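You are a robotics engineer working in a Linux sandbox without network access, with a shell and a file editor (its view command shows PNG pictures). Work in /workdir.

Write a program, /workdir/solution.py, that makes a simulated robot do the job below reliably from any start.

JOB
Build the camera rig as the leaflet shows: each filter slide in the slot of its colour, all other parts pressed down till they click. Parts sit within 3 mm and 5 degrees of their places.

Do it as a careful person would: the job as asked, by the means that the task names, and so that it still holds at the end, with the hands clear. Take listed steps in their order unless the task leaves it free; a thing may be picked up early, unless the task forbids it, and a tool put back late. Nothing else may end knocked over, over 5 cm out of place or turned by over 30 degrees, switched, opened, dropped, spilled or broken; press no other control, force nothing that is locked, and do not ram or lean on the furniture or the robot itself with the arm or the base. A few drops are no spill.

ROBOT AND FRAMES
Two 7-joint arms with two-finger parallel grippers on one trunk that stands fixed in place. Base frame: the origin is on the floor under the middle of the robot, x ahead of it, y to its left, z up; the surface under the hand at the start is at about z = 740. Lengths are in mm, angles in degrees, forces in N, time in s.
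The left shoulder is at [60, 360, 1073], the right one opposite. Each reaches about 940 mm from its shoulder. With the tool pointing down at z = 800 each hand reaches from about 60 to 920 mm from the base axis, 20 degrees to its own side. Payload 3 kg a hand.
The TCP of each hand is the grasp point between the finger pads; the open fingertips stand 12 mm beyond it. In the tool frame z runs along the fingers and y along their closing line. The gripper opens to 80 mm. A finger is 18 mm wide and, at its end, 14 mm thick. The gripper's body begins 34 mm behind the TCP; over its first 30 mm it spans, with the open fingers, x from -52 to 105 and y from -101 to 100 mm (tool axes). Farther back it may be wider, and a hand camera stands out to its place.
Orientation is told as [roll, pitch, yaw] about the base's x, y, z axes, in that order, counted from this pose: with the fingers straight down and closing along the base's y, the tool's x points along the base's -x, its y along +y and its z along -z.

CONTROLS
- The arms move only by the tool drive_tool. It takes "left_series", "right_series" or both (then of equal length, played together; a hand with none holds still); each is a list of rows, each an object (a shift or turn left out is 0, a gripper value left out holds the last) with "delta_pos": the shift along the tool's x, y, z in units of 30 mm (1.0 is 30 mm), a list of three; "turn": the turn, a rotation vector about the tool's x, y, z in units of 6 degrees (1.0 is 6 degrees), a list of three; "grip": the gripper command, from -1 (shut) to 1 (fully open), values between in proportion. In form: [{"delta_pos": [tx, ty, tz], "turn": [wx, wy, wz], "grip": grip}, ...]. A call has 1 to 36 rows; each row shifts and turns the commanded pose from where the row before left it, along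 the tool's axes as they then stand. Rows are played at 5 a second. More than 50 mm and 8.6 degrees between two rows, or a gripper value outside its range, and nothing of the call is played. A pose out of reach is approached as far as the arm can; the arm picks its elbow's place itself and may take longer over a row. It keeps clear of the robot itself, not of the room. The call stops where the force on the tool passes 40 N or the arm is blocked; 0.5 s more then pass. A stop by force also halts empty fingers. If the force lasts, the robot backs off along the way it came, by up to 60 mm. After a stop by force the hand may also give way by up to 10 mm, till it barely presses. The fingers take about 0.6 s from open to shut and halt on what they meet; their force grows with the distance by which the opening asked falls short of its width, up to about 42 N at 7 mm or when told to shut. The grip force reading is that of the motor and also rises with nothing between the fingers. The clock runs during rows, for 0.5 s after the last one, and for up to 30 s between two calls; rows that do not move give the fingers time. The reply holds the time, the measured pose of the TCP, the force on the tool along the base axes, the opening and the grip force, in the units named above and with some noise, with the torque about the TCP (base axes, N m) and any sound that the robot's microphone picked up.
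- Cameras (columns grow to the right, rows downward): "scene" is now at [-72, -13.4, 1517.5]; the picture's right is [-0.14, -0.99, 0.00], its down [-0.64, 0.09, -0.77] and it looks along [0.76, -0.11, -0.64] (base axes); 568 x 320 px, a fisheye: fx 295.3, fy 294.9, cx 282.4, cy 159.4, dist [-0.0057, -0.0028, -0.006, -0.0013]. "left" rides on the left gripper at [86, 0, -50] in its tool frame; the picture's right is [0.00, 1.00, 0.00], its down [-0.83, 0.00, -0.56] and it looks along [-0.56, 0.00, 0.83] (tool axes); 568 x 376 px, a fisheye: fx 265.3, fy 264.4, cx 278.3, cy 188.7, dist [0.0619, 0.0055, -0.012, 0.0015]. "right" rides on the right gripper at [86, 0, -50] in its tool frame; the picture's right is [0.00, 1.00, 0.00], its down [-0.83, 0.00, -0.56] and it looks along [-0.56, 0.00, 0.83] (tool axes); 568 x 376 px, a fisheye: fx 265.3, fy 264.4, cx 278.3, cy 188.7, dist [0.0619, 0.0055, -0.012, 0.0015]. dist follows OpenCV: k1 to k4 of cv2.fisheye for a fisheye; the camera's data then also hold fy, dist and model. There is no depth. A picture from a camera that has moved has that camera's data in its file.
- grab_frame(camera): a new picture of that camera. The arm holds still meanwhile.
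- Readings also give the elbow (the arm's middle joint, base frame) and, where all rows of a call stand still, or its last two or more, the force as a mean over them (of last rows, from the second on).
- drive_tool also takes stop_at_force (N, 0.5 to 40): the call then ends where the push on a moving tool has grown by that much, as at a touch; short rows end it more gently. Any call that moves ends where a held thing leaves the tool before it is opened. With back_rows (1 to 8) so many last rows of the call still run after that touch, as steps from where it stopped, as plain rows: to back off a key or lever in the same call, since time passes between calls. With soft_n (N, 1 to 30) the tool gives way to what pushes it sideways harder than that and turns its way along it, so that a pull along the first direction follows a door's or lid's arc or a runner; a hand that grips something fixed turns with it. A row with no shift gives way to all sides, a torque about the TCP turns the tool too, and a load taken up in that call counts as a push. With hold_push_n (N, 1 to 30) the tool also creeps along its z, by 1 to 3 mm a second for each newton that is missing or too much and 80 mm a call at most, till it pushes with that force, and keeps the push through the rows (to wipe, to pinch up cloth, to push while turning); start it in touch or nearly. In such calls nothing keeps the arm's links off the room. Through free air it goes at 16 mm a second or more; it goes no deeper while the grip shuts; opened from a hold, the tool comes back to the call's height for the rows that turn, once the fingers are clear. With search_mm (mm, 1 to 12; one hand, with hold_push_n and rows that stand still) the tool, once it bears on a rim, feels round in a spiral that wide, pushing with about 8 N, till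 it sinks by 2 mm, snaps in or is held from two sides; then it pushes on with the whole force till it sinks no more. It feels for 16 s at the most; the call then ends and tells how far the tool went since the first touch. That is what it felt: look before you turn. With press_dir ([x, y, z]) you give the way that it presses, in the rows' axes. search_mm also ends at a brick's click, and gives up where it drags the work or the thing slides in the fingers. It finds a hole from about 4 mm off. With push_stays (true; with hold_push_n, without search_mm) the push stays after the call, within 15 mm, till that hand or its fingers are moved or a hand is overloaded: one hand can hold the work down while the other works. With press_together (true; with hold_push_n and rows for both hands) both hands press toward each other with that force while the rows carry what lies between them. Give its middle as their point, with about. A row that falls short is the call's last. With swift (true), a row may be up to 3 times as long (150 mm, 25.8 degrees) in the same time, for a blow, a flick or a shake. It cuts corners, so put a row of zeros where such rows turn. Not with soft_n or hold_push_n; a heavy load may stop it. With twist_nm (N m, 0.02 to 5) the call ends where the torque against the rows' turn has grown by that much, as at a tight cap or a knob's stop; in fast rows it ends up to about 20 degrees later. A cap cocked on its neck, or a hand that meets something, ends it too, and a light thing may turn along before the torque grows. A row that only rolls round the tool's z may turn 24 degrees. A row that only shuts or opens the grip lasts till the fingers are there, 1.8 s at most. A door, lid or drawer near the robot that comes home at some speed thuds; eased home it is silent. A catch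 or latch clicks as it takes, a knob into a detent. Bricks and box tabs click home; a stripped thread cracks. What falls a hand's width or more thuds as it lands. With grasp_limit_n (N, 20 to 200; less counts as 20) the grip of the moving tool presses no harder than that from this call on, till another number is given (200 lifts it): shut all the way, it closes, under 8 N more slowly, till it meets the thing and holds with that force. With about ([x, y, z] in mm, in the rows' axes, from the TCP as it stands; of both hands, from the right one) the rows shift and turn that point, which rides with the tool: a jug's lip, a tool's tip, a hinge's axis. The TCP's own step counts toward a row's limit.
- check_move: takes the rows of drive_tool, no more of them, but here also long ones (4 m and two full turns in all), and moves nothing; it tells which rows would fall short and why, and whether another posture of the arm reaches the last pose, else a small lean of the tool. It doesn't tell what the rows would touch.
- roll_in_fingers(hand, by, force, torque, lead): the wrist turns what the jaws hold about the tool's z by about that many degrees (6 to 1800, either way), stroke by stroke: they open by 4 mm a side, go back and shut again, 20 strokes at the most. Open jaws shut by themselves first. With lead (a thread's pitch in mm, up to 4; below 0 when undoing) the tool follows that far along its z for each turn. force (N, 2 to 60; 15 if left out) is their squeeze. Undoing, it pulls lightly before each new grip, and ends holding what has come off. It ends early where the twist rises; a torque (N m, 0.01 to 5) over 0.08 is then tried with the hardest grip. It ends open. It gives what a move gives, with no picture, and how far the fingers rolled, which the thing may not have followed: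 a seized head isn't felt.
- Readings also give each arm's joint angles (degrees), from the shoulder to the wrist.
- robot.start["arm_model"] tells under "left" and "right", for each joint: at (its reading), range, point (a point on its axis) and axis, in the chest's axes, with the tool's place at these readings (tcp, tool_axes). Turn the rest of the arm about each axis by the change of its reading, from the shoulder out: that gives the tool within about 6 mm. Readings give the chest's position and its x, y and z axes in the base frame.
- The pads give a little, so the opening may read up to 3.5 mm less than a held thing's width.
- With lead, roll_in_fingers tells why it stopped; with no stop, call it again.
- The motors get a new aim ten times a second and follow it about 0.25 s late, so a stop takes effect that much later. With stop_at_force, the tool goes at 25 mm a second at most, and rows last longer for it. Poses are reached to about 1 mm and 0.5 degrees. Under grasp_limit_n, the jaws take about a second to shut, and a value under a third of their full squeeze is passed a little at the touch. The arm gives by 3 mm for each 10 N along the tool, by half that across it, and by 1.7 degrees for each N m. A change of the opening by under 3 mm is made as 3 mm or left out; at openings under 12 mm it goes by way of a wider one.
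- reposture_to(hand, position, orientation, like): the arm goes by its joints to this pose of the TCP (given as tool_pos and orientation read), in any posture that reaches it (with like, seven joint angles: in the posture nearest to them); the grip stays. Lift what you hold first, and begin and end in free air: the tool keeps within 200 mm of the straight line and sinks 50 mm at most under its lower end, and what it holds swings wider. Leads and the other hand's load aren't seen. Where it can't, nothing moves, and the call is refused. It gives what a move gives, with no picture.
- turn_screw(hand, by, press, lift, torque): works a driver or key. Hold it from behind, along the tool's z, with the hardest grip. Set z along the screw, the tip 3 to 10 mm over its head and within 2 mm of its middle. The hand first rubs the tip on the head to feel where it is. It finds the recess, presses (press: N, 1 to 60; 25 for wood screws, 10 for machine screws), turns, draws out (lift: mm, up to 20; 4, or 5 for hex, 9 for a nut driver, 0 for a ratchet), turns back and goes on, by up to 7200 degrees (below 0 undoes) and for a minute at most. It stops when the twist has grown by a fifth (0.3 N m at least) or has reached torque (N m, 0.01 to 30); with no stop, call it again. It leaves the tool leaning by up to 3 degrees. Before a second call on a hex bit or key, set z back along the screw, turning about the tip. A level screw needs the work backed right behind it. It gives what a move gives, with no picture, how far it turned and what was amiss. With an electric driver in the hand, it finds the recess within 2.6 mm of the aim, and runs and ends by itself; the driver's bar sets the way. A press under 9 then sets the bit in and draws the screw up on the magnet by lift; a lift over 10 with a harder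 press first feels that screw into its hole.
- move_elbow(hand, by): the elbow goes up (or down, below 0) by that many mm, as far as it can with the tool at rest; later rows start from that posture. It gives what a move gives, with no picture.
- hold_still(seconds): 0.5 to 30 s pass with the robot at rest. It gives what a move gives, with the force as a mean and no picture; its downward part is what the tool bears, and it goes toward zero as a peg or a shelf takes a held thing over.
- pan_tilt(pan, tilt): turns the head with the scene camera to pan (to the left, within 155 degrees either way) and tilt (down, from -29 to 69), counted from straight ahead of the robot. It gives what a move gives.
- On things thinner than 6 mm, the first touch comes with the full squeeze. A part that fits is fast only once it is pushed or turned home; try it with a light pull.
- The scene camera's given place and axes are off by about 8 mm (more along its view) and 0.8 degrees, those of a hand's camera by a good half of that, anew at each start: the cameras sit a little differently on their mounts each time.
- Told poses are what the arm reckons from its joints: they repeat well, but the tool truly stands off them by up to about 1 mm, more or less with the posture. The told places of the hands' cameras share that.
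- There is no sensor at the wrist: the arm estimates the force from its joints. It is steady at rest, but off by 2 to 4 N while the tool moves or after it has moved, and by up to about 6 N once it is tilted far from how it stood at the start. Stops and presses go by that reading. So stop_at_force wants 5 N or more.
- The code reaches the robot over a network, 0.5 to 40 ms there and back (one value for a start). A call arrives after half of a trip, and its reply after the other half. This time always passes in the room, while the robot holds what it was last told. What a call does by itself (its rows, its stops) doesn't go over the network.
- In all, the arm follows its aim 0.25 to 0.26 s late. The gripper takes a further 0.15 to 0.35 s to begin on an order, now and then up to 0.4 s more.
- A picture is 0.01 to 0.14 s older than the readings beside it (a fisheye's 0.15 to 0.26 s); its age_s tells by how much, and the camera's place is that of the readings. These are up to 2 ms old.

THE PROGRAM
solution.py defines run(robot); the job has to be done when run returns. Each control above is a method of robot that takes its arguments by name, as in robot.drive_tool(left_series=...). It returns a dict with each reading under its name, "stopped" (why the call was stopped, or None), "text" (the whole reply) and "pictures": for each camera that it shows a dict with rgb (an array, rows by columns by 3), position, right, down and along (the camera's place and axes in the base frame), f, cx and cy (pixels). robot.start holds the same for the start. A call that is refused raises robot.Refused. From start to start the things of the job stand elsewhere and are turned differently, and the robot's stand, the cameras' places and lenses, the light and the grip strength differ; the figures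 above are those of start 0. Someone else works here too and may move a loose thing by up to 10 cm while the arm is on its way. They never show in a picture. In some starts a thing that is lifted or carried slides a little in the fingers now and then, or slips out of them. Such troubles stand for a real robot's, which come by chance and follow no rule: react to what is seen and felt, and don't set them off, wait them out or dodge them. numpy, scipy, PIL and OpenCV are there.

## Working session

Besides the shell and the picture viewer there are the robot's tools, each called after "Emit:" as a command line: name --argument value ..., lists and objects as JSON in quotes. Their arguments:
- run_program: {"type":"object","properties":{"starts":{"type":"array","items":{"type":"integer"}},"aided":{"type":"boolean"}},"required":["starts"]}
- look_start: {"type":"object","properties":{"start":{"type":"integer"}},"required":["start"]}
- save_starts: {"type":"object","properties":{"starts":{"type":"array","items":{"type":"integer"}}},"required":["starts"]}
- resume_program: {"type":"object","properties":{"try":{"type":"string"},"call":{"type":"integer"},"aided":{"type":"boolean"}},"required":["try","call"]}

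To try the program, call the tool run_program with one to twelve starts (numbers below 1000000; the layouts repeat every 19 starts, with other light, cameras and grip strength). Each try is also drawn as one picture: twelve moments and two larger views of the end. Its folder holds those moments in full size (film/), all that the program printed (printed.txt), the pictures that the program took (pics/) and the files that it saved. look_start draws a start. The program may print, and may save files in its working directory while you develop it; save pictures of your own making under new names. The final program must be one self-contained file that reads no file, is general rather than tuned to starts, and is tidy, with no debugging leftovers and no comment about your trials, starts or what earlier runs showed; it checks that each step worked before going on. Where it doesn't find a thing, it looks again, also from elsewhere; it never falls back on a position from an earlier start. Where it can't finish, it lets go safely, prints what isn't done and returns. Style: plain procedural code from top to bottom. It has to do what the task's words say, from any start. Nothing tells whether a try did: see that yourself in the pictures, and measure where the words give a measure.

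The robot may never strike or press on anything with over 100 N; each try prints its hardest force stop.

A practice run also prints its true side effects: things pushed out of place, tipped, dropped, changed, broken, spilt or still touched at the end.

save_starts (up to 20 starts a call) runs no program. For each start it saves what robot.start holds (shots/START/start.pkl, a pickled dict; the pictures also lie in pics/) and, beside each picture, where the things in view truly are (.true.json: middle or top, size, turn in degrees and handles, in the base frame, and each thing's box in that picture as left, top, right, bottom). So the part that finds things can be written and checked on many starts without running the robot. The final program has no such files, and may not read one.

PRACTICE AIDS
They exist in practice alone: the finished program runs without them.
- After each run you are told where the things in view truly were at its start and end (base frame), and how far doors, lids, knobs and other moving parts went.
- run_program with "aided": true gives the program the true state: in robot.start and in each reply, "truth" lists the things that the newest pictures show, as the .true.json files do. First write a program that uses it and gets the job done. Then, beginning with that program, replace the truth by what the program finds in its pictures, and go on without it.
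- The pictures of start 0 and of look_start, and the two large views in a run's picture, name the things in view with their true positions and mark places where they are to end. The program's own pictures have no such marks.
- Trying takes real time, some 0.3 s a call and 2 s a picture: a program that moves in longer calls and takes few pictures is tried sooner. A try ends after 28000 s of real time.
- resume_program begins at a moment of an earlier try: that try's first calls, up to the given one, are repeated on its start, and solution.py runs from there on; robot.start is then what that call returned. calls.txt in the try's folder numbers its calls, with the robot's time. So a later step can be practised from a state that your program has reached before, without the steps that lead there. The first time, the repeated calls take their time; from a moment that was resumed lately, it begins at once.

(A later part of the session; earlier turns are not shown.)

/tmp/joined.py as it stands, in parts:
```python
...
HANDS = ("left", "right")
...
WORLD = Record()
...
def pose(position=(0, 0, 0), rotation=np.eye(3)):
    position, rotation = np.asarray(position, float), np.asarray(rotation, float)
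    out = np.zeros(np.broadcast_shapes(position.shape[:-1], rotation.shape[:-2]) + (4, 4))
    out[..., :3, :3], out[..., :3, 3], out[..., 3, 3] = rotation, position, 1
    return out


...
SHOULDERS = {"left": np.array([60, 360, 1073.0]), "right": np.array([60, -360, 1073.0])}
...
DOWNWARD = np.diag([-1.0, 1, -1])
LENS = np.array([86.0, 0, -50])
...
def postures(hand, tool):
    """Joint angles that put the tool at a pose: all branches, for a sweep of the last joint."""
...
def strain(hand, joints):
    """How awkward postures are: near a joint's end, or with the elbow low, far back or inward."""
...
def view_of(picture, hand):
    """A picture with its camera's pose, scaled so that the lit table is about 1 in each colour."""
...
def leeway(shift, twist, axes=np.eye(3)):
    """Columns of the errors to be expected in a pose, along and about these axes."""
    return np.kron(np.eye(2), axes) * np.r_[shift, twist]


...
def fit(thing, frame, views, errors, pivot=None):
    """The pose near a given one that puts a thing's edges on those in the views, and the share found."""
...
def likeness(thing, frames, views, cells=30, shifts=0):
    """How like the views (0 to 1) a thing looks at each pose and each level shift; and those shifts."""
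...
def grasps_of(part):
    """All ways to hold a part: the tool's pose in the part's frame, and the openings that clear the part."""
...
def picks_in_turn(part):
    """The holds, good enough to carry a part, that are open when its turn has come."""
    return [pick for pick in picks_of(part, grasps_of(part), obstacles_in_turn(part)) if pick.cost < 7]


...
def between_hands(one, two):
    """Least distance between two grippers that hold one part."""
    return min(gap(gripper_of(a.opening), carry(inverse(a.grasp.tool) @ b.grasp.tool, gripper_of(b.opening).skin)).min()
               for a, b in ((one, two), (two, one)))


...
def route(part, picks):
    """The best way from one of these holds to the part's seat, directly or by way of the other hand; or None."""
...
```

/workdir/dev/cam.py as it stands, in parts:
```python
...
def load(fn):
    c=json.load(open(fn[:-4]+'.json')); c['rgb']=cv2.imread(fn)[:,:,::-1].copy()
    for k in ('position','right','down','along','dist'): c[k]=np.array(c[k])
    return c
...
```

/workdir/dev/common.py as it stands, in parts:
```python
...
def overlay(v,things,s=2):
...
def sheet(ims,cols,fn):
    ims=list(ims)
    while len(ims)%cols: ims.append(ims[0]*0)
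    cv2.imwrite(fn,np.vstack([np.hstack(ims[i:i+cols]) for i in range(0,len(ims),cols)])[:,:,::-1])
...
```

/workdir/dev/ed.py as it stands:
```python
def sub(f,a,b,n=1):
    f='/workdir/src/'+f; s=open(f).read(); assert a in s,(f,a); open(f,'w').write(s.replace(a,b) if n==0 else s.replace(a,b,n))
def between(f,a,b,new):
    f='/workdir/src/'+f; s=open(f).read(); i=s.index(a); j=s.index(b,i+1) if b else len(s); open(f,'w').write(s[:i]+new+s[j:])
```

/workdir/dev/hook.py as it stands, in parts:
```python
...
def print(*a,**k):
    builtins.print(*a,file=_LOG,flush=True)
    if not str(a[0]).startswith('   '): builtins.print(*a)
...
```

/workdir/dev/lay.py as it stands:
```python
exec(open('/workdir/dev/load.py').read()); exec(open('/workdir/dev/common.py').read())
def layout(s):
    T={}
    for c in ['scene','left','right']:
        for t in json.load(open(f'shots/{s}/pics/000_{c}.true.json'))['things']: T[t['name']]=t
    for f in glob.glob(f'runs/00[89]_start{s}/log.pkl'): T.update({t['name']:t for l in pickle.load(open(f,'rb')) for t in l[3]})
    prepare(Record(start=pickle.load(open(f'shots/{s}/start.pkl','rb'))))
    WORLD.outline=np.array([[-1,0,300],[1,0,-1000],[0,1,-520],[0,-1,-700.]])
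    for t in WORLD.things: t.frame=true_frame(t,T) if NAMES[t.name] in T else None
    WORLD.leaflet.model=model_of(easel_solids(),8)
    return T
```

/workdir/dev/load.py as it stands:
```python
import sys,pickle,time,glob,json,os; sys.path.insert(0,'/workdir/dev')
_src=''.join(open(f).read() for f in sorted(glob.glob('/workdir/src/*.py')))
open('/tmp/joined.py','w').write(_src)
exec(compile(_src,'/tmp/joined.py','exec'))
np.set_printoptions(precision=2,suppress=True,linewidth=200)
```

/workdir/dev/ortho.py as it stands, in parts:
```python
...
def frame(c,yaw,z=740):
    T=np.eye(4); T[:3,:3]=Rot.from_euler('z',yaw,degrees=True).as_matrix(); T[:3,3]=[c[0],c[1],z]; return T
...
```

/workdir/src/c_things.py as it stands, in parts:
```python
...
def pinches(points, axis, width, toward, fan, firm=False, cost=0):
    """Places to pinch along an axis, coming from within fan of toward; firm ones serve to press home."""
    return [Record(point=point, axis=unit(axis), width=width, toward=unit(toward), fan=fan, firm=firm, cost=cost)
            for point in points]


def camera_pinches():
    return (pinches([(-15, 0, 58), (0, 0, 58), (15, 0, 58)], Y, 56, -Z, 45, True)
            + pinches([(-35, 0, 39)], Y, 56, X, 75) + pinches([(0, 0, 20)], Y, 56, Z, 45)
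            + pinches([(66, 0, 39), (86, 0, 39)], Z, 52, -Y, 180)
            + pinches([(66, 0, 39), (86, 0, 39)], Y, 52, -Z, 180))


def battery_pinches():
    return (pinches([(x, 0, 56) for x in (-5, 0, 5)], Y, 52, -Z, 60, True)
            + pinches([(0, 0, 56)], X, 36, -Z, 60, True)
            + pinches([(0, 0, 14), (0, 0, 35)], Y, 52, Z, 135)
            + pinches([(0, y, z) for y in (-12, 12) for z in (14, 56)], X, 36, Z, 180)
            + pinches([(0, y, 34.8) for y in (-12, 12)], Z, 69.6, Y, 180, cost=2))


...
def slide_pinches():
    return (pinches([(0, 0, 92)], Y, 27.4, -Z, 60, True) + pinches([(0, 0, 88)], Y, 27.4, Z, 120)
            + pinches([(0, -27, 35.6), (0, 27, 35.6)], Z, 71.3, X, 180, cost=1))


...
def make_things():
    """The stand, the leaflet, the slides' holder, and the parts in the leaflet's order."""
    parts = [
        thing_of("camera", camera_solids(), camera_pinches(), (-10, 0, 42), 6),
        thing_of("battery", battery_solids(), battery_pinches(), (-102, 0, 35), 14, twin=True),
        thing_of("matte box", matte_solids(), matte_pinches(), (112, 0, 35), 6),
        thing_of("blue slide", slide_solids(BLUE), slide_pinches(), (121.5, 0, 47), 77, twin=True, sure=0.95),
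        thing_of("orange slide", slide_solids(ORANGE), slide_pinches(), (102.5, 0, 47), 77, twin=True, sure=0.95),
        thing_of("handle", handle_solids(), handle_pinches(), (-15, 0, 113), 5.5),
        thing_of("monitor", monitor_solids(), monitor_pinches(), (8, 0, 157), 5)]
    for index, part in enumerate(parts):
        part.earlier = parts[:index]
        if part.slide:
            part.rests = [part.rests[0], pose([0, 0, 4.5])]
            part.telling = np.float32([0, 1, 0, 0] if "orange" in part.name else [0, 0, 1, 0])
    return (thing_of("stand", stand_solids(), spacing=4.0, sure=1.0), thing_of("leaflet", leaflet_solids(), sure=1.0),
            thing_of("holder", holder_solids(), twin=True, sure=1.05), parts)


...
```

View /workdir/runs/017_start31/film.png

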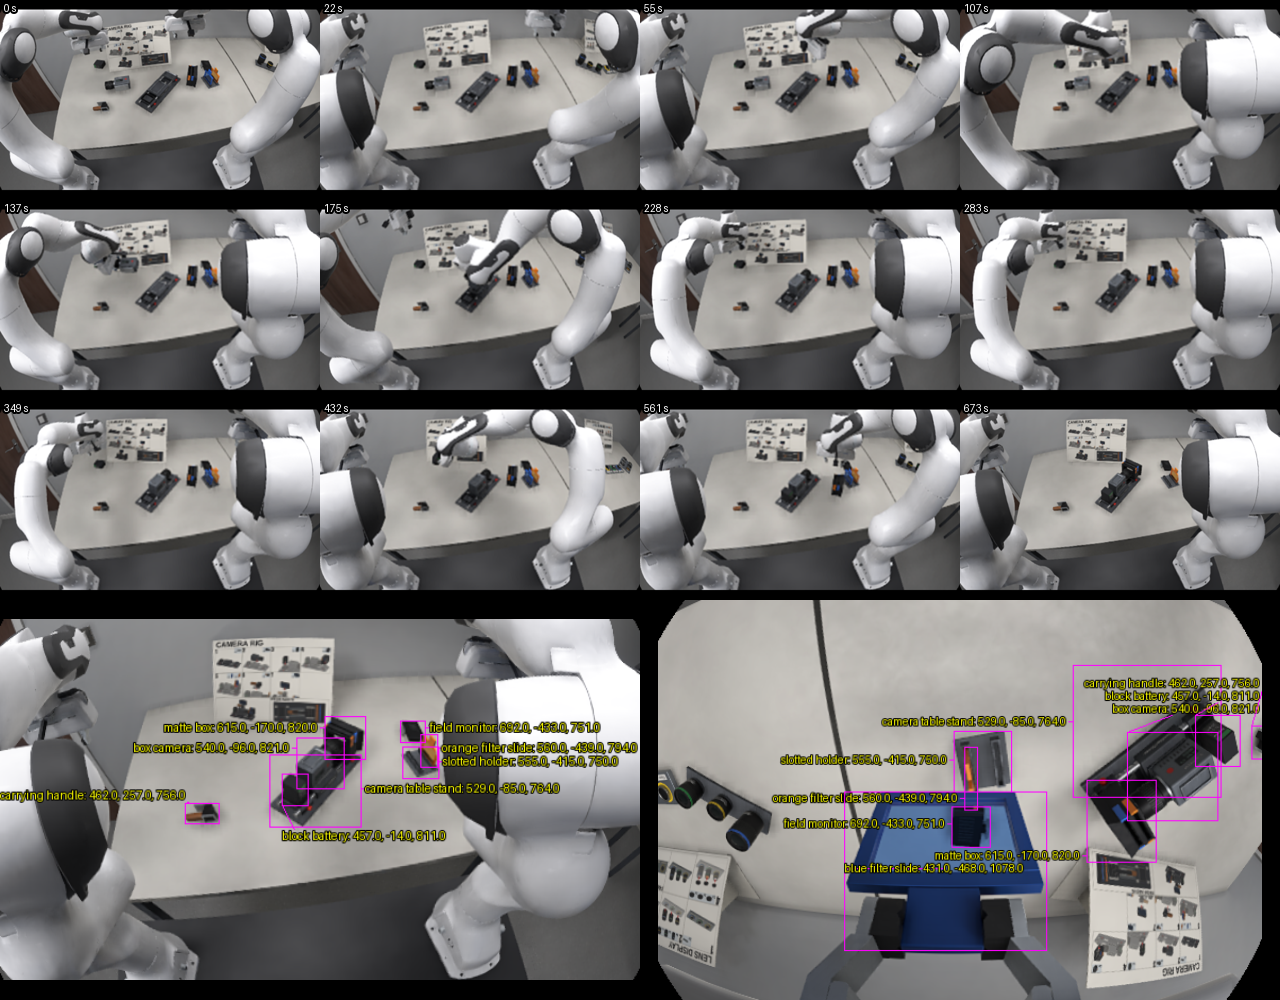

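```bash
cd /workdir && cat runs/017_start31/pics/006_left.json; echo; head -12 runs/017_start31/calls.txt | cut -c1-300; awk '/>> locate blue/{p=1} p' runs/017_start27/log.txt | head -24 | cut -c1-200; grep -n "slide" runs/017_start27/log.txt | head -8 | cut -c1-200
```

```text
{"position": [442.0, 399.0, 1182.9], "right": [-0.0064, 1.0, -0.0036], "down": [0.9263, 0.0073, 0.3768], "along": [0.3768, -0.0009, -0.9263], "f": 265.3, "cx": 278.3, "cy": 188.7, "fy": 264.4, "dist": [0.0619, 0.0055, -0.012, 0.0015], "model": "fisheye", "age_s": 0.167}
1 1.8 s reposture_to
2 3.5 s reposture_to
3 4.9 s reposture_to
4 6.0 s drive_tool
5 6.0 s grab_frame
6 7.6 s reposture_to
7 9.1 s reposture_to
8 10.2 s drive_tool
9 10.2 s grab_frame
10 11.4 s reposture_to
11 12.6 s drive_tool
12 12.6 s grab_frame
   #472 t603 >> locate blue slide
   #473 POSTURE [ -5.6  -0.5  18.8 116.7  -7.   59.9  15.6] [-14.1  -0.8  27.3 116.9  -6.9  59.8  15.4]
   #485 find blue slide False 1 places  
   #485 find blue slide False 0 places  
   #514 find blue slide False 12 places  
   #543 find blue slide False 14 places  
the blue slide is not to be seen; trying again
   #543 t694 >> locate blue slide
   #571 find blue slide False 14 places  
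   #601 find blue slide False 11 places  
   #631 find blue slide False 12 places  
the blue slide is not to be seen; trying again
   #631 t800 >> locate blue slide
   #662 find blue slide False 10 places  
   #694 find blue slide False 11 places  
   #725 find blue slide False 12 places  
the blue slide is not to be seen; trying again
   #725 t915 >> locate blue slide
   #755 find blue slide False 12 places  
   #785 find blue slide False 12 places  
   #813 find blue slide False 12 places  
the blue slide is not to be seen; trying again
   #813 t1020 >> locate blue slide
   #843 find blue slide False 12 places  
6:   #59 find blue slide True 24 places [ 519.8 -488.   793.2] err [-0.2 -0.  -0.8] tilt 0
7:   #59 find orange slide True 24 places [ 540.1 -532.6  792.8] err [ 0.1 -0.6 -1.2] tilt 0
348:   #472 t603 >> locate blue slide
350:   #485 find blue slide False 1 places  
351:   #485 find blue slide False 0 places  
352:   #514 find blue slide False 12 places  
353:   #543 find blue slide False 14 places  
354:the blue slide is not to be seen; trying again
```

```bash
cd /workdir && awk '/>> locate handle/{p=1} p' runs/017_start21/log.txt | head -44 | cut -c1-200; echo; awk '/>> locate blue/{p=1} p' runs/017_start32/log.txt | grep -v "calib\|track\|  pos" | head -90 | cut -c1-160
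```

```text
   #718 t934 >> locate handle
   #729 find handle True 1 places [598.3 190.  756.4] err [-0.7  0.   0.4] tilt 90
   route handle 18 cost 9.1 left [16.  8. 24.] o71 c1.3 -> right [-18.   0.  37.] o44 c1.7 tilt 30
   #729 t952 >> pick_up handle
   #734 t960 left drive_tool {} grip pos [602.7 155.4 854.6] F [0.7 0.6 0.6] T [-9. -2.  2.] w 70.6 g 0 | 
   #736 track l handle 0.40/0.39 d [ 0.7 -0.9 -0.1] [0.  0.  0.3] err [ 0.  -0.8  0.3] tilt 90
   #738 track l handle 0.39/0.39 d [ 0.1 -0.1  0.3] [ 0.   0.  -0.4] err [ 0.2 -0.9  0.6] tilt 90
   #739 t965 left drive_tool {'stop_at_force': 10}  pos [601.8 168.2 767.2] F [ 0.1 -0.7 -1.1] T [-4.  7.  4.] w 70.6 g 0 | 
   #740 t967 left drive_tool {} grip pos [601.1 168.5 766.7] F [-1.2 -0.6  1.3] T [ -7. -13.  -5.] w 48.5 g 34 | 
   #743 track l handle 0.43/0.44 d [0.3 0.3 0.2] [0.9 0.3 0.3] err [ 0.6 -1.3  1.4] tilt 89
   route handle 1 cost 8.0 left [17.  8. 25.] o71 c0.0 -> right [-18.   0.  37.] o44 c1.7 tilt 30
   #743 t970 >> hand_over handle
   #746 POSTURE [ 21.9   3.1   1.2 139.3  80.3  57.2 -20.9] [ 38.1   3.2 -15.1 139.3  80.8  58.1 -21. ]
   #749 track l handle 0.43/0.43 d [-0.1 -0.1  0.2] [-0.1  0.1 -0.1] err [-1.4  2.6 -1.4] tilt 38
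   #751 t985 right drive_tool {} grip pos [ 415.8 -121.7 1018. ] F [ 0.5 -1.6 -0.8] T [18. 10. 21.] w 44.3 g 0 | 
   #753 track r handle 0.49/0.54 d [ 1.4 -2.2  0.2] [ 0.4 -0.4 -0.4] err [ 0.1  0.3 -1.2] tilt 38
   #755 track r handle 0.44/0.45 d [ 0.4 -0.   1.6] [-0.1  0.3  0.3] err [0.4 0.4 0.3] tilt 38
   #756 t990 right drive_tool {'stop_at_force': 10}  pos [400.2 -90.7 937.3] F [ 0.6 -0.4 -0.1] T [ 8.  5. 19.] w 44.3 g 0 | 
   #757 t991 right drive_tool {} grip pos [400.1 -90.8 937.3] F [ 0.4 -0.8 -0.4] T [ 8.  4. 17.] w 21.6 g 34 | 
   #758 t993 left drive_tool {} grip pos [412.2 -61.5 914.4] F [ 3.  -1.4  2.2] T [ 35.  54. -45.] w 70.6 g 0 | 
   #762 t999 LOST in reposture_to [array([ 477.6,  263.2, 1092. ]), array([399.5, -91.2, 937.5])] ['heard: thud']
the handle has left the fingers; trying again
   #762 t999 >> locate handle
   #781 t1023 right drive_tool {} grip pos [ 518.7 -399.7 1101.8] F [-1.  -0.5  0. ] T [  8. -13.  15.] w 80.0 g 0 | 
   #794 find handle True 4 places [316.7 -31.5 765.6] err [-0.3  0.5  1.6] tilt 0
   #803 find handle False 1 places  
   #803 find handle False 6 places  
   #836 find handle True 4 places [316.7 -31.8 765.8] err [-0.3  0.2  1.8] tilt 0
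   #845 find handle False 1 places  
   #845 find handle False 6 places  
   #878 find handle True 4 places [316.8 -31.7 765.8] err [-0.2  0.3  1.8] tilt 0
   #887 find handle False 1 places  
   #887 find handle False 6 places  
the handle is not to be seen; trying again
   #887 t1162 >> locate handle
   #920 find handle True 3 places [316.8 -31.9 765.7] err [-0.2  0.1  1.7] tilt 0
   #929 find handle False 1 places  
   #929 find handle False 6 places  
   #961 find handle True 4 places [316.7 -31.6 765.3] err [-0.3  0.4  1.3] tilt 0
   #970 find handle False 1 places  
   #970 find handle False 6 places  
   #1002 find handle False 4 places  
the handle is not to be seen; trying again
   #1002 t1314 >> locate handle

   #515 t743 >> locate blue slide
   #528 find blue slide True 1 places [ 635.6 -264.4  794.3] err [-0.4  0.6  0.3] tilt 0
   route blue slide 8 cost 5.0 right [ 0.  0. 92.] o49 c2.0 -> right [ 0.  0. 92.] o49 c3.0 tilt 0
   #528 t763 >> pick_up blue slide
   #530 t766 right drive_tool {} grip pos [ 635.8 -263.9  927.5] F [-1.5  1.6  1.1] T [-31.  -6.   4.] w 49.0 g 0 | 
   #536 t773 right drive_tool {} grip pos [ 635.7 -263.5  836.6] F [-2.1  1.4  1.8] T [-23. -14.  -1.] w 27.5 g 36 | 
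   #538 t775 LOST in drive_tool [array([ 429.9,  467.4, 1120. ]), array([ 635.6, -263.6,  896.7])] []
the blue slide has left the fingers; trying again
   #538 t775 >> locate blue slide
   #557 t800 right drive_tool {} grip pos [ 517.1 -399.8 1105.1] F [-2.4  0.2  0.8] T [-17. -31. -14.] w 79.5 g 0 | 
   #570 find blue slide False 0 places  
   #600 find blue slide False 0 places  
   #630 find blue slide True 1 places [ 635.8 -264.9  794.2] err [-0.2  0.1  0.2] tilt 0
   #640 find blue slide True 1 places [ 636.2 -264.4  794.6] err [0.2 0.6 0.6] tilt 0
   route blue slide 8 cost 5.0 right [ 0.  0. 92.] o49 c2.0 -> right [ 0.  0. 92.] o49 c3.0 tilt 0
   #640 t897 >> pick_up blue slide
   #642 t901 right drive_tool {} grip pos [ 636.4 -264.3  927.6] F [-1.7  2.3 -0.3] T [-31. -10.   1.] w 48.5 g 0 | 
   #648 t907 right drive_tool {} grip pos [ 636.3 -263.8  837.2] F [-1.7  0.4  0.3] T [-21. -11.   3.] w 27.5 g 36 | 
   route blue slide 1 cost 3.3 right [-0. -0. 92.] o49 c0.0 -> right [-0. -0. 92.] o49 c3.3 tilt 0
   #651 t910 >> set_in blue slide
the right arm finds no free way; trying again
   route blue slide 1 cost 3.3 right [-0. -0. 92.] o49 c0.0 -> right [-0. -0. 92.] o49 c3.3 tilt 0
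   #651 t910 >> set_in blue slide
the right arm finds no free way; trying again
   route blue slide 1 cost 3.3 right [-0. -0. 92.] o49 c0.0 -> right [-0. -0. 92.] o49 c3.3 tilt 0
   #651 t910 >> set_in blue slide
the right arm finds no free way; trying again
   route blue slide 1 cost 3.3 right [-0. -0. 92.] o49 c0.0 -> right [-0. -0. 92.] o49 c3.3 tilt 0
   #651 t910 >> set_in blue slide
   height 0.4210551594825347 [-1.6  1.8  9.1]
   #690 t973 right drive_tool {} grip pos [ 600.1 -150.8  879.2] F [-2.1  1.2  0.2] T [-23. -22.  -5.] w 49.4 g 0 | 
off blue slide [0.6 0.7] [120.6   0.3  47.1   1. ]
   #694 t976 >> locate orange slide
   #699 t987 right drive_tool {} grip pos [ 615.2 -293.2  956.6] F [-1.5  1.5  0.4] T [-17.  -2.  -1.] w 80.0 g 0 | 
   #706 find orange slide True 1 places [ 638.3 -312.1  794.6] err [0.3 0.9 0.6] tilt 0
   route orange slide 14 cost 5.5 right [ 0.  0. 92.] o49 c2.0 -> right [ 0.  0. 92.] o38 c3.6 tilt 0
   #706 t994 >> pick_up orange slide
   #708 t998 right drive_tool {} grip pos [ 638.1 -312.   927.7] F [-1.1  2.2 -1.3] T [-29. -10.   1.] w 49.0 g 0 | 
   #714 t1004 right drive_tool {} grip pos [ 638.5 -311.9  837.7] F [-1.8  0.9  1.7] T [-12. -26.   6.] w 27.4 g 36 | 
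   route orange slide 1 cost 3.1 right [-1. -0. 92.] o49 c0.0 -> right [-1. -0. 92.] o49 c3.1 tilt 0
   #717 t1007 >> set_in orange slide
   height -0.21414430261040707 [-5.7 -1.1  8.3]
   #755 t1052 right drive_tool {} grip pos [ 611.  -133.5  879.9] F [-1.9  2.6  0.7] T [-35. -23.  15.] w 49.4 g 0 | 
off orange slide [0.5 0.7] [101.5   0.   47.2   1. ]
   #759 t1054 >> locate handle
   #768 find handle True 1 places [838.  269.9 756.3] err [-1.  -0.1  0.3] tilt 90
   route handle 13 NONE
   #768 t1068 >> fetch handle
   #768 t1068 >> pick_up handle
   #772 t1074 left drive_tool {} grip pos [828.3 274.6 851.1] F [ 0.7  1.8 -2.9] T [-14.  -4.  -7.] w 70.6 g 0 | 
   #778 t1081 left drive_tool {} grip pos [856.9 260.9 765.3] F [-1.1 -0.5 -3.2] T [-23. -18.  -3.] w 48.6 g 36 | 
   route handle 1 NONE
   #781 t1084 >> put_down handle
   route handle 39 cost 10.8 right [16.  8. 24.] o71 c2.7 -> left [-18.   0.  37.] o44 c2.2 tilt 30
   #792 t1102 left drive_tool {} grip pos [569.7 221.5 765.3] F [-0.2  2.3 -1.3] T [-27. -14.   2.] w 71.4 g 0 | 
   #794 t1104 >> locate handle
   #803 find handle True 1 places [560.  240.4 757. ] err [-1.   0.4  1. ] tilt 90
   route handle 37 cost 10.9 right [16.  8. 24.] o71 c2.7 -> left [-18.   0.  37.] o44 c2.1 tilt 30
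   #803 t1114 >> pick_up handle
   #808 t1125 right drive_tool {} grip pos [576.5 208.8 855.5] F [-1.2  0.6 -0.6] T [-16. -12.  -4.] w 71.4 g 0 | 
   #814 t1132 right drive_tool {} grip pos [568.5 223.6 766.2] F [-2.5  1.8  1.6] T [-29. -31.   4.] w 48.8 g 36 | 
   route handle 1 cost 8.3 right [15.  8. 24.] o71 c0.0 -> left [-18.   0.  37.] o44 c2.2 tilt 30
   #817 t1135 >> hand_over handle
   #823 t1144 left drive_tool {} grip pos [572.5 197.3 995.2] F [-2.7  1.9 -2.6] T [-37. -48.  27.] w 44.3 g 0 | 
   #829 t1151 left drive_tool {} grip pos [566.8 134.9 934.7] F [ 0.2  4.6 -1.9] T [-22. -30.  25.] w 21.8 g 36 | 
   #830 t1152 right drive_tool {} grip pos [544.2 105.8 925.6] F [-1.6  0.7  1.3] T [-23. -21.  12.] w 70.7 g 0 | 
   route handle 1 cost 2.1 left [-19.  -1.  38.] o44 c0.0 -> left [-19.  -1.  38.] o44 c2.1 tilt 31
   #835 t1158 >> set_in handle
   height 2.7266319164546076 [-3.4  2.1 27.4]
   #863 t1192 left drive_tool {} grip pos [685.9 -18.7 892.4] F [-2.2  1.1 -2.1] T [ -8. -32.   6.] w 43.7 g 0 | 
off handle [1.3 0.7] [-15.1   0.4 114.2   1. ]
   #867 t1195 >> locate monitor
   #877 find monitor True 1 places [ 804.7 -114.2  751. ] err [ 0.7  0.8 -0. ] tilt 94
   route monitor 5 cost 13.8 right [34.  7. 42.] o69 c6.4 -> left [-10.   0.  58.] o38 c1.4 tilt 15
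   #877 t1212 >> pick_up monitor
   #880 t1219 right drive_tool {} grip pos [ 822.6 -171.2  843.9] F [-1.6  0.2  1. ] T [ -2. -20.  14.] w 70.7 g 0 | 
   #886 t1226 right drive_tool {} grip pos [ 814.2 -147.2  757.2] F [-2.6  1.7  1.8] T [-30. -36.   2.] w 57.6 g 36 | 
   route monitor 1 cost 7.5 right [34.  6. 42.] o69 c0.0 -> left [-10.   0.  58.] o38 c1.4 tilt 15
   #889 t1229 >> hand_over monitor
the right arm finds no free way; trying again
   route monitor 1 cost 7.5 right [34.  6. 42.] o69 c0.0 -> left [-10.   0.  58.] o38 c1.4 tilt 15
   #889 t1229 >> hand_over monitor
the right arm finds no free way; trying again
   route monitor 1 cost 7.5 right [34.  6. 42.] o69 c0.0 -> left [-10.   0.  58.] o38 c1.4 tilt 15
   #889 t1229 >> hand_over monitor
the right arm finds no free way; trying again
   route monitor 1 cost 7.7 right [34.  6. 42.] o69 c0.0 -> left [-10.   0.  58.] o38 c1.6 tilt 15
   #889 t1229 >> hand_over monitor
the right arm finds no free way; trying again
   route monitor 1 cost 7.5 right [34.  6. 42.] o69 c0.0 -> left [-10.   0.  58.] o38 c1.4 tilt 15
```

```bash
cd /workdir && cat > dev/replay.py <<'E'
exec(open('/workdir/dev/lay.py').read())
import re
def views_of(run,lo,hi):
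    out=[]
    for f in sorted(glob.glob(f'runs/{run}/pics/*.json'),key=lambda f:int(os.path.basename(f).split('_')[0])):
        n,hand=os.path.basename(f)[:-5].split('_'); n=int(n)
        if not lo<=n<=hi or hand=='scene' or 'true' in hand: continue
        p=json.load(open(f)); p['rgb']=cv2.imread(f[:-4]+'png')[:,:,::-1]
        st=dict(WORLD.state)
        R=Rotation.from_matrix(np.array([p['right'],p['down'],p['along']]).T@np.array([[0,1,0],[-.829,0,-.559],[-.559,0,.829]])).as_matrix()
        for h in HANDS:
            tool=pose(np.array(p['position'])-R@LENS,R) if h==hand else pose([430,SHOULDERS[h][1]*1.3,1120],DOWNWARD)
            st[h+'_tool_pos']=tool[:3,3]; st[h+'_orientation']=Rotation.from_matrix(tool[:3,:3]@DOWNWARD).as_euler('xyz',degrees=True); st[h+'_grip_width']=80
            if h!=hand:
                j=postures(h,tool); st[h+'_joint angles']=j[strain(h,j).argmin()]
        WORLD.state=st
        v=view_of(p,hand); v.n=n; out.append(v)
    return out
def mounts_of(run):
    l=[l for l in open(f'runs/{run}/log.txt') if 'calib' in l][0]
    a=re.findall(r'\[(.*?)\]',l)[-2:]
    WORLD.mounts={h:np.array(x.split(),float) for h,x in zip(HANDS,a)}
_find=find
def find(thing,views,places):
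    return _find(thing,views,places)
E
cat > /tmp/t1.py <<'E'
exec(open('/workdir/dev/replay.py').read())
T=layout(8); run='017_start27'; mounts_of(run)
print(ls:=sorted(os.listdir(f'runs/{run}/pics'))[-1])
vs=views_of(run,472,490); print([v.n for v in vs])
b=WORLD.parts[3]
for p in WORLD.parts[:3]: p.frame=None
for p in WORLD.parts[3:5]: p.frame=pose([*p.frame[:2,3],744.5],p.frame[:3,:3])
print(b.frame,WORLD.holder.frame)
f,s=fit(b,b.frame,vs,leeway([2]*3,[1]*3)); print(s,likeness(b,[f],vs)[0]); b.frame=f
sheet([overlay(v,[b,WORLD.holder],1) for v in vs]+[(v.looks[::-1,::-1,1:]*180).astype(np.uint8) for v in vs],2,'/tmp/a.png')
E
export OMP_NUM_THREADS=1 OPENBLAS_NUM_THREADS=1; python3 /tmp/t1.py
```

```text
998_left.png
[480, 490]
[[   0.42    0.91    0.    520.  ]
 [  -0.91    0.42    0.   -488.  ]
 [   0.      0.      1.    744.5 ]
 [   0.      0.      0.      1.  ]] [[   0.42    0.91    0.    530.  ]
 [  -0.91    0.42    0.   -510.  ]
 [   0.      0.      1.    739.5 ]
 [   0.      0.      0.      1.  ]]
0.5147878987698526 [[0.74]]
```

View /tmp/a.png

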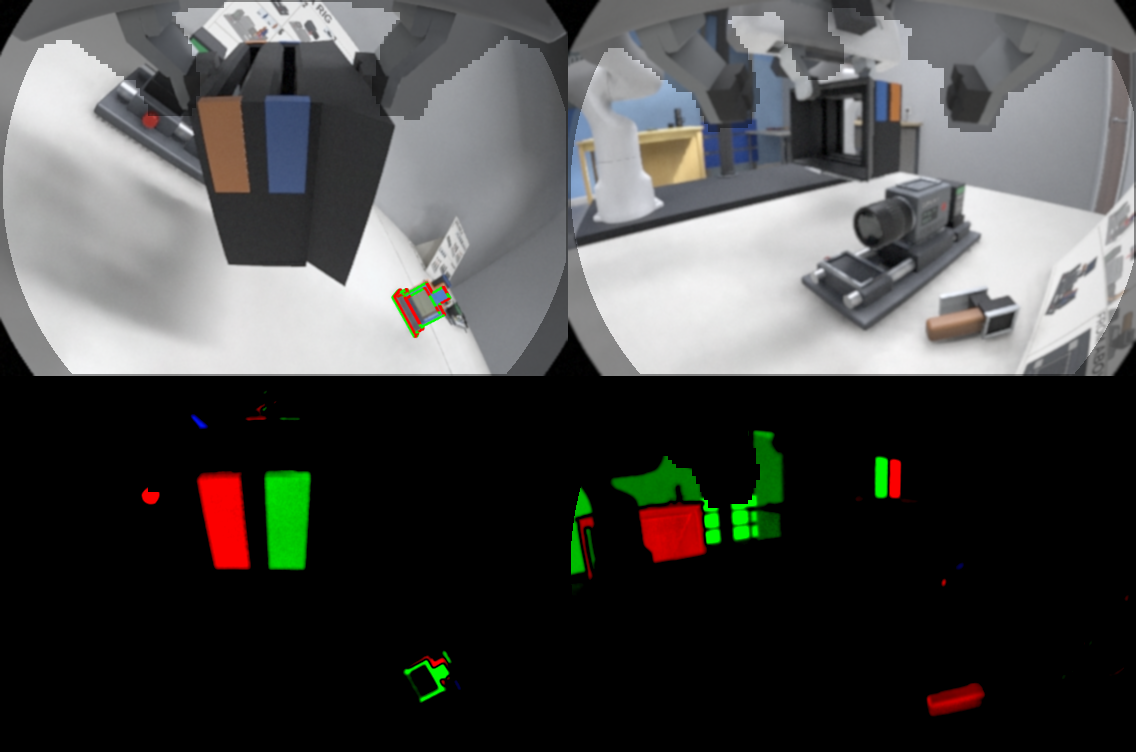

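```bash
cd /workdir && python3 - <<'E'
s=open('dev/replay.py').read()
s=s.replace("""    for f in sorted(glob.glob(f'runs/{run}/pics/*.json'),key=lambda f:int(os.path.basename(f).split('_')[0])):
        n,hand=os.path.basename(f)[:-5].split('_'); n=int(n)
        if not lo<=n<=hi or hand=='scene' or 'true' in hand: continue
""","""    ns=[int(l.split()[0]) for l in open(f'runs/{run}/calls.txt') if 'grab_frame' in l]
    fs=sorted([f for f in glob.glob(f'runs/{run}/pics/*.json') if '/000_' not in f and 'true' not in f],key=lambda f:int(os.path.basename(f).split('_')[0]))
    for n,f in zip(ns,fs):
        hand=os.path.basename(f)[:-5].split('_')[1]
        if not lo<=n<=hi: continue
""")
open('dev/replay.py','w').write(s)
E
export OMP_NUM_THREADS=1 OPENBLAS_NUM_THREADS=1; python3 /tmp/t1.py; grep -c grab runs/017_start27/calls.txt; ls runs/017_start27/pics/*.png | wc -l
```

```text
998_left.png
[472, 480, 485, 489]
[[   0.42    0.91    0.    520.  ]
 [  -0.91    0.42    0.   -488.  ]
 [   0.      0.      1.    744.5 ]
 [   0.      0.      0.      1.  ]] [[   0.42    0.91    0.    530.  ]
 [  -0.91    0.42    0.   -510.  ]
 [   0.      0.      1.    739.5 ]
 [   0.      0.      0.      1.  ]]
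0.4870224209932979 [[0.33]]
563
566
```

View /tmp/a.png

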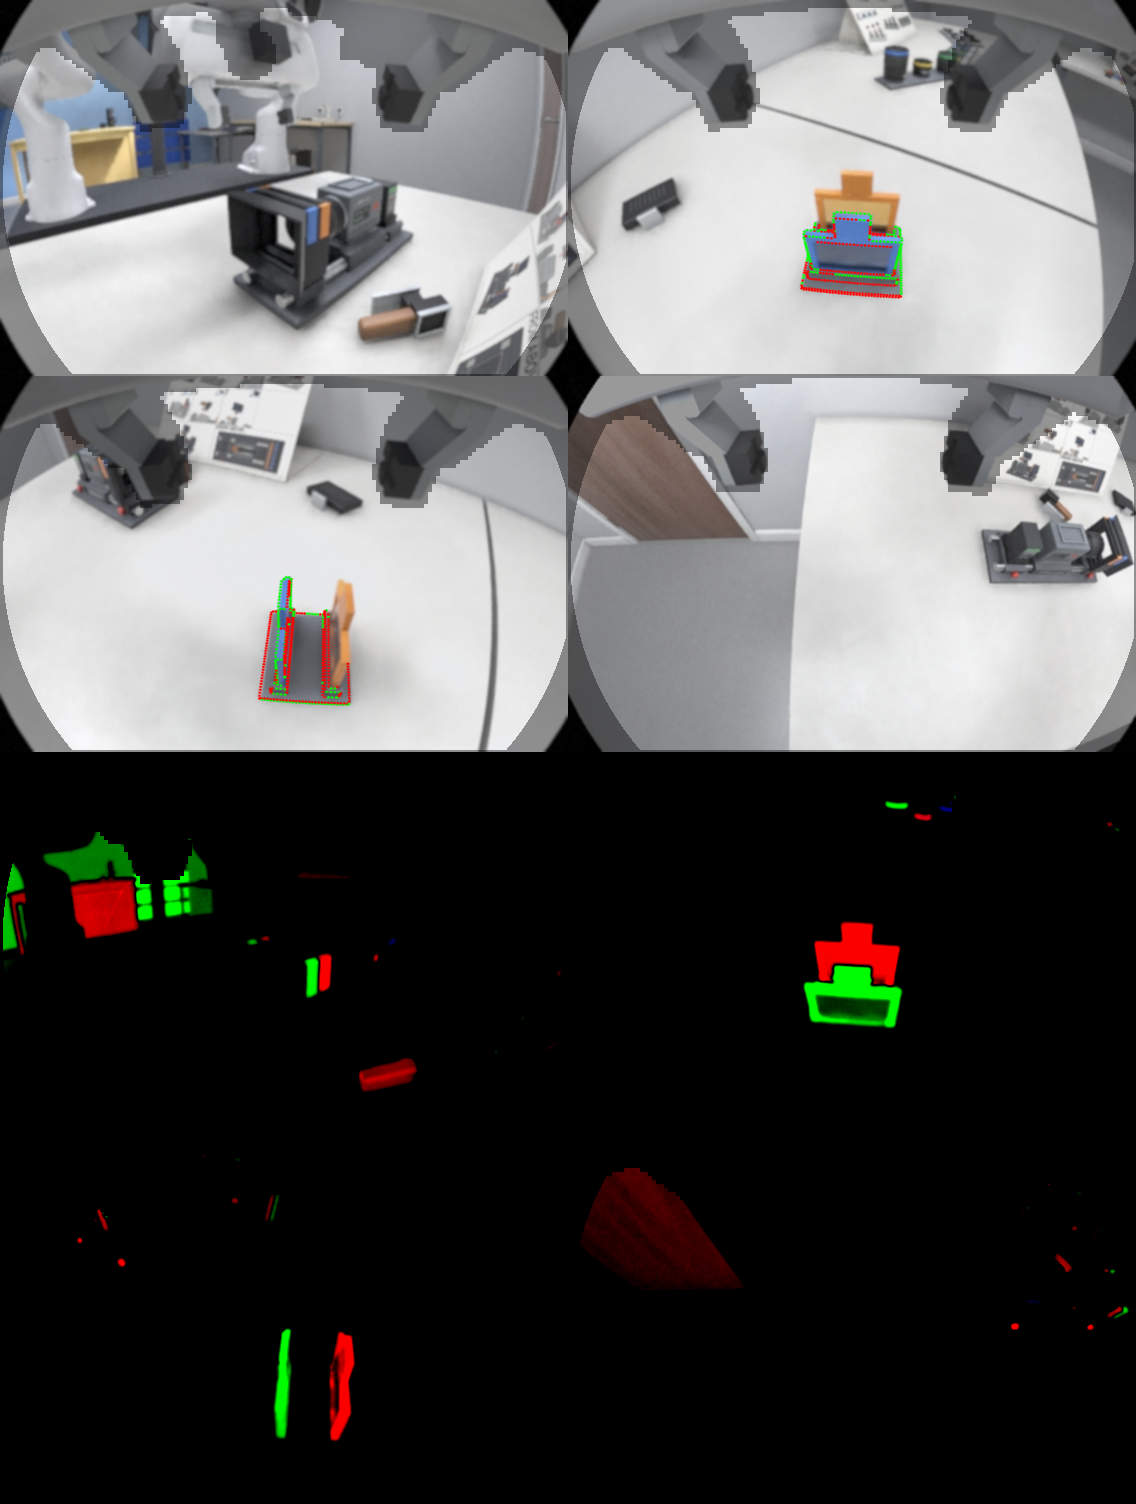

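```bash
cd /workdir && cp -r src src_v17 && cat dev/tplan.py; cat > /tmp/e5.py <<'E'
exec(open('/workdir/dev/ed.py').read())
between('c_things.py','def camera_pinches','def battery_pinches','''def camera_pinches():
    return (pinches([(x, 0, 58) for x in (-27, -15, 0, 15)], Y, 56, -Z, 45, True)
            + pinches([(-35, 0, 39)], Y, 56, X, 75) + pinches([(0, 0, 20)], Y, 56, Z, 45)
            + pinches([(40, -14, 35.5)], Z, 71, Y, 45) + pinches([(40, 14, 35.5)], Z, 71, -Y, 45)
            + pinches([(56, 0, 39), (66, 0, 39), (86, 0, 39)], Z, 52, -Y, 180, cost=1.5)
            + pinches([(56, 0, 39), (66, 0, 39), (86, 0, 39)], Y, 52, -Z, 180, cost=1.5))


''')
sub('c_things.py','pinches([(0, 0, 92)], Y, 27.4','pinches([(0, 0, 94)], Y, 27.4')
sub('c_things.py','(-10, 0, 42), 6)','(-10, 0, 43), 5)')
sub('c_things.py','(112, 0, 35), 6)','(112.2, 0, 34.3), 6.5)')
sub('c_things.py','(121.5, 0, 47)','(121.7, 0, 47)')
sub('c_things.py','(102.5, 0, 47)','(102.7, 0, 47)')
sub('c_things.py','(-15, 0, 113), 5.5)','(-15, 0, 114), 5.5)')
sub('c_things.py','(8, 0, 157), 5)','(8, 0, 158), 5)')
E
python3 /tmp/e5.py
cat > dev/tplan.py <<'E'
exec(open('/workdir/dev/lay.py').read())
which=sys.argv[1].split(',')
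d=lambda h:'%s %s %s o%d c%.1f'%(h.hand,h.grasp.tool[:3,3].round(),h.grasp.tool[:3,2].round(1),h.opening,h.cost)
for s in (map(int,sys.argv[2:]) if len(sys.argv)>2 else range(19)):
    try: layout(s)
    except Exception as e: print(s,'no layout',e); continue
    if WORLD.stand.frame is None: continue
    for p in WORLD.parts:
        if p.frame is None or not (p.name in which or which==['all']): continue
        t=time.time(); r=route(p,picks_in_turn(p))
        print(s,p.name,*(['cost %.1f'%r.cost,d(r.pick),'->',d(r.setting),'room %.0f'%between_hands(r.pick,r.setting) if r.meeting else ''] if r else ['NONE']),'%.1fs'%(time.time()-t),flush=True)
E
export OMP_NUM_THREADS=1 OPENBLAS_NUM_THREADS=1; python3 dev/tplan.py camera; python3 - <<'E'
exec(open('/workdir/dev/lay.py').read())
layout(1); p=WORLD.parts[0]; print(p.heart)
for g in grasps_of(p):
    if g.width==71 and g.tool[2,1]>0: print(g.tool[:3,3],g.tool[:3,2],g.cost)
E
```

```text
exec(open('/workdir/dev/lay.py').read())
G={}
d=lambda h:'%s %s tilt %2.0f o%d c%.1f e%.0f'%(h.hand[0],h.grasp.tool[:3,3].round(),np.degrees(np.arccos(-(h.frame@h.grasp.tool)[2,2].clip(-1,1))),h.opening,h.cost,h.joints[1,3])
for s in map(int,sys.argv[1:]):
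    T=layout(s)
    print('==',s,'stand',WORLD.stand.frame[:2,3],T['camera table stand']['yaw'],'' if WORLD.leaflet.frame is not None else 'no leaflet')
    for p in WORLD.parts:
        if p.frame is None: print('  ',p.name,'unseen')
        else:
            p.grasps=G.get(p.name); G[p.name]=grasps_of(p)
            t0=time.time(); P=picks_of(p,grasps_of(p)); t1=time.time(); r=route(p,P); t2=time.time()
            print('   %-12s %3d/%3d %.1f+%.1fs'%(p.name,len(P),len(grasps_of(p)),t1-t0,t2-t1),*(['cost %.1f'%r.cost,d(r.pick),'->',d(r.setting)]+(['gap %.0f m %.1f'%(between_hands(r.pick,r.setting),r.meeting.cost),carry(r.meeting.frame,p.model.middle).round()] if r.meeting else []) if r else ['NO ROUTE',middle_of(p)]+[d(h) for h in P[:1]]),flush=True)
            if not r:
                t0=time.time(); P=picks_of(p,skewed_grasps(p)); print('      skewed',len(P),'%.1fs'%(time.time()-t0),*[d(h) for h in P[:2]])
        WORLD.stand.model=model_of(WORLD.stand.model.solids+placed(p.model.solids,p.seat),4); p.frame=None
0 camera cost 11.8 left [40. 14. 36.] [ 0. -1.  0.] o80 c2.9 -> right [-15.   0.  58.] [ 0.5  0.  -0.9] o78 c2.2 room 7 2.4s
1 camera cost 11.3 left [40. 14. 36.] [ 0. -1.  0.] o80 c2.4 -> right [-15.   0.  58.] [ 0.5  0.  -0.9] o78 c2.3 room 7 2.3s
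2 camera cost 10.4 left [40. 14. 36.] [ 0. -1.  0.] o80 c1.7 -> right [-15.   0.  58.] [ 0.5  0.  -0.9] o78 c2.0 room 7 2.1s
3 camera cost 10.6 left [40. 14. 36.] [ 0. -1.  0.] o80 c1.7 -> right [-15.   0.  58.] [ 0.5  0.  -0.9] o78 c2.1 room 7 1.9s
4 camera cost 11.5 left [40. 14. 36.] [ 0. -1.  0.] o80 c2.3 -> right [-15.   0.  58.] [ 0.5  0.  -0.9] o78 c2.5 room 7 2.2s
5 camera cost 11.4 left [40. 14. 36.] [ 0. -1.  0.] o80 c2.3 -> right [-15.   0.  58.] [ 0.5  0.  -0.9] o78 c2.3 room 7 2.3s
6 camera cost 16.1 left [86.  0. 39.] [ 0. -1.  0.] o74 c6.6 -> right [ 0.  0. 58.] [ 0.  0. -1.] o78 c3.5 room 11 2.0s
7 camera cost 10.8 left [40. 14. 36.] [ 0. -1.  0.] o80 c2.1 -> right [-15.   0.  58.] [ 0.5  0.  -0.9] o78 c2.1 room 7 2.2s
8 camera cost 11.7 left [40. 14. 36.] [ 0. -1.  0.] o80 c1.8 -> right [-15.   0.  58.] [ 0.5  0.  -0.9] o78 c3.2 room 7 1.8s
9 camera cost 11.3 left [40. 14. 36.] [ 0. -1.  0.] o80 c2.3 -> right [-15.   0.  58.] [ 0.5  0.  -0.9] o78 c2.3 room 7 2.1s
10 camera cost 10.8 left [40. 14. 36.] [ 0. -1.  0.] o80 c2.1 -> right [-15.   0.  58.] [ 0.5  0.  -0.9] o78 c2.1 room 7 1.7s
11 camera cost 11.9 left [56.  0. 39.] [ 0. -1.  0.] o74 c3.4 -> right [-27.   0.  58.] [ 0.3  0.  -1. ] o78 c2.5 room 13 1.9s
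12 camera cost 11.1 left [40. 14. 36.] [ 0. -1.  0.] o80 c2.3 -> right [-15.   0.  58.] [ 0.5  0.  -0.9] o78 c2.1 room 7 2.0s
13 camera cost 12.0 left [57.  3. 39.] [-0.3 -1.   0. ] o74 c3.9 -> right [15.  0. 58.] [ 0.3  0.  -1. ] o78 c1.5 room 7 1.7s
14 camera cost 13.0 left [57.  3. 39.] [-0.3 -1.   0. ] o74 c4.2 -> right [15.  0. 58.] [ 0.3  0.  -1. ] o78 c2.1 room 7 1.9s
15 camera cost 11.4 left [40. 14. 36.] [ 0. -1.  0.] o80 c1.7 -> right [-15.   0.  58.] [ 0.5  0.  -0.9] o78 c3.1 room 7 2.2s
16 camera cost 11.7 left [40. 14. 36.] [ 0. -1.  0.] o80 c2.5 -> right [-15.   0.  58.] [ 0.5  0.  -0.9] o78 c2.5 room 7 2.0s
17 camera cost 11.7 left [40. 14. 36.] [ 0. -1.  0.] o80 c2.5 -> right [-15.   0.  58.] [ 0.5  0.  -0.9] o78 c2.6 room 7 1.8s
18 camera cost 11.7 left [56.  0. 39.] [ 0. -1.  0.] o74 c3.3 -> right [-27.   0.  58.] [ 0.3  0.  -1. ] o78 c2.4 room 13 2.2s
[13.81 -0.   37.56]
[ 40.  -14.   35.5] [0. 1. 0.] 0.5512778325296143
[40.  14.  35.5] [ 0. -1.  0.] 0.5512778325296143
```

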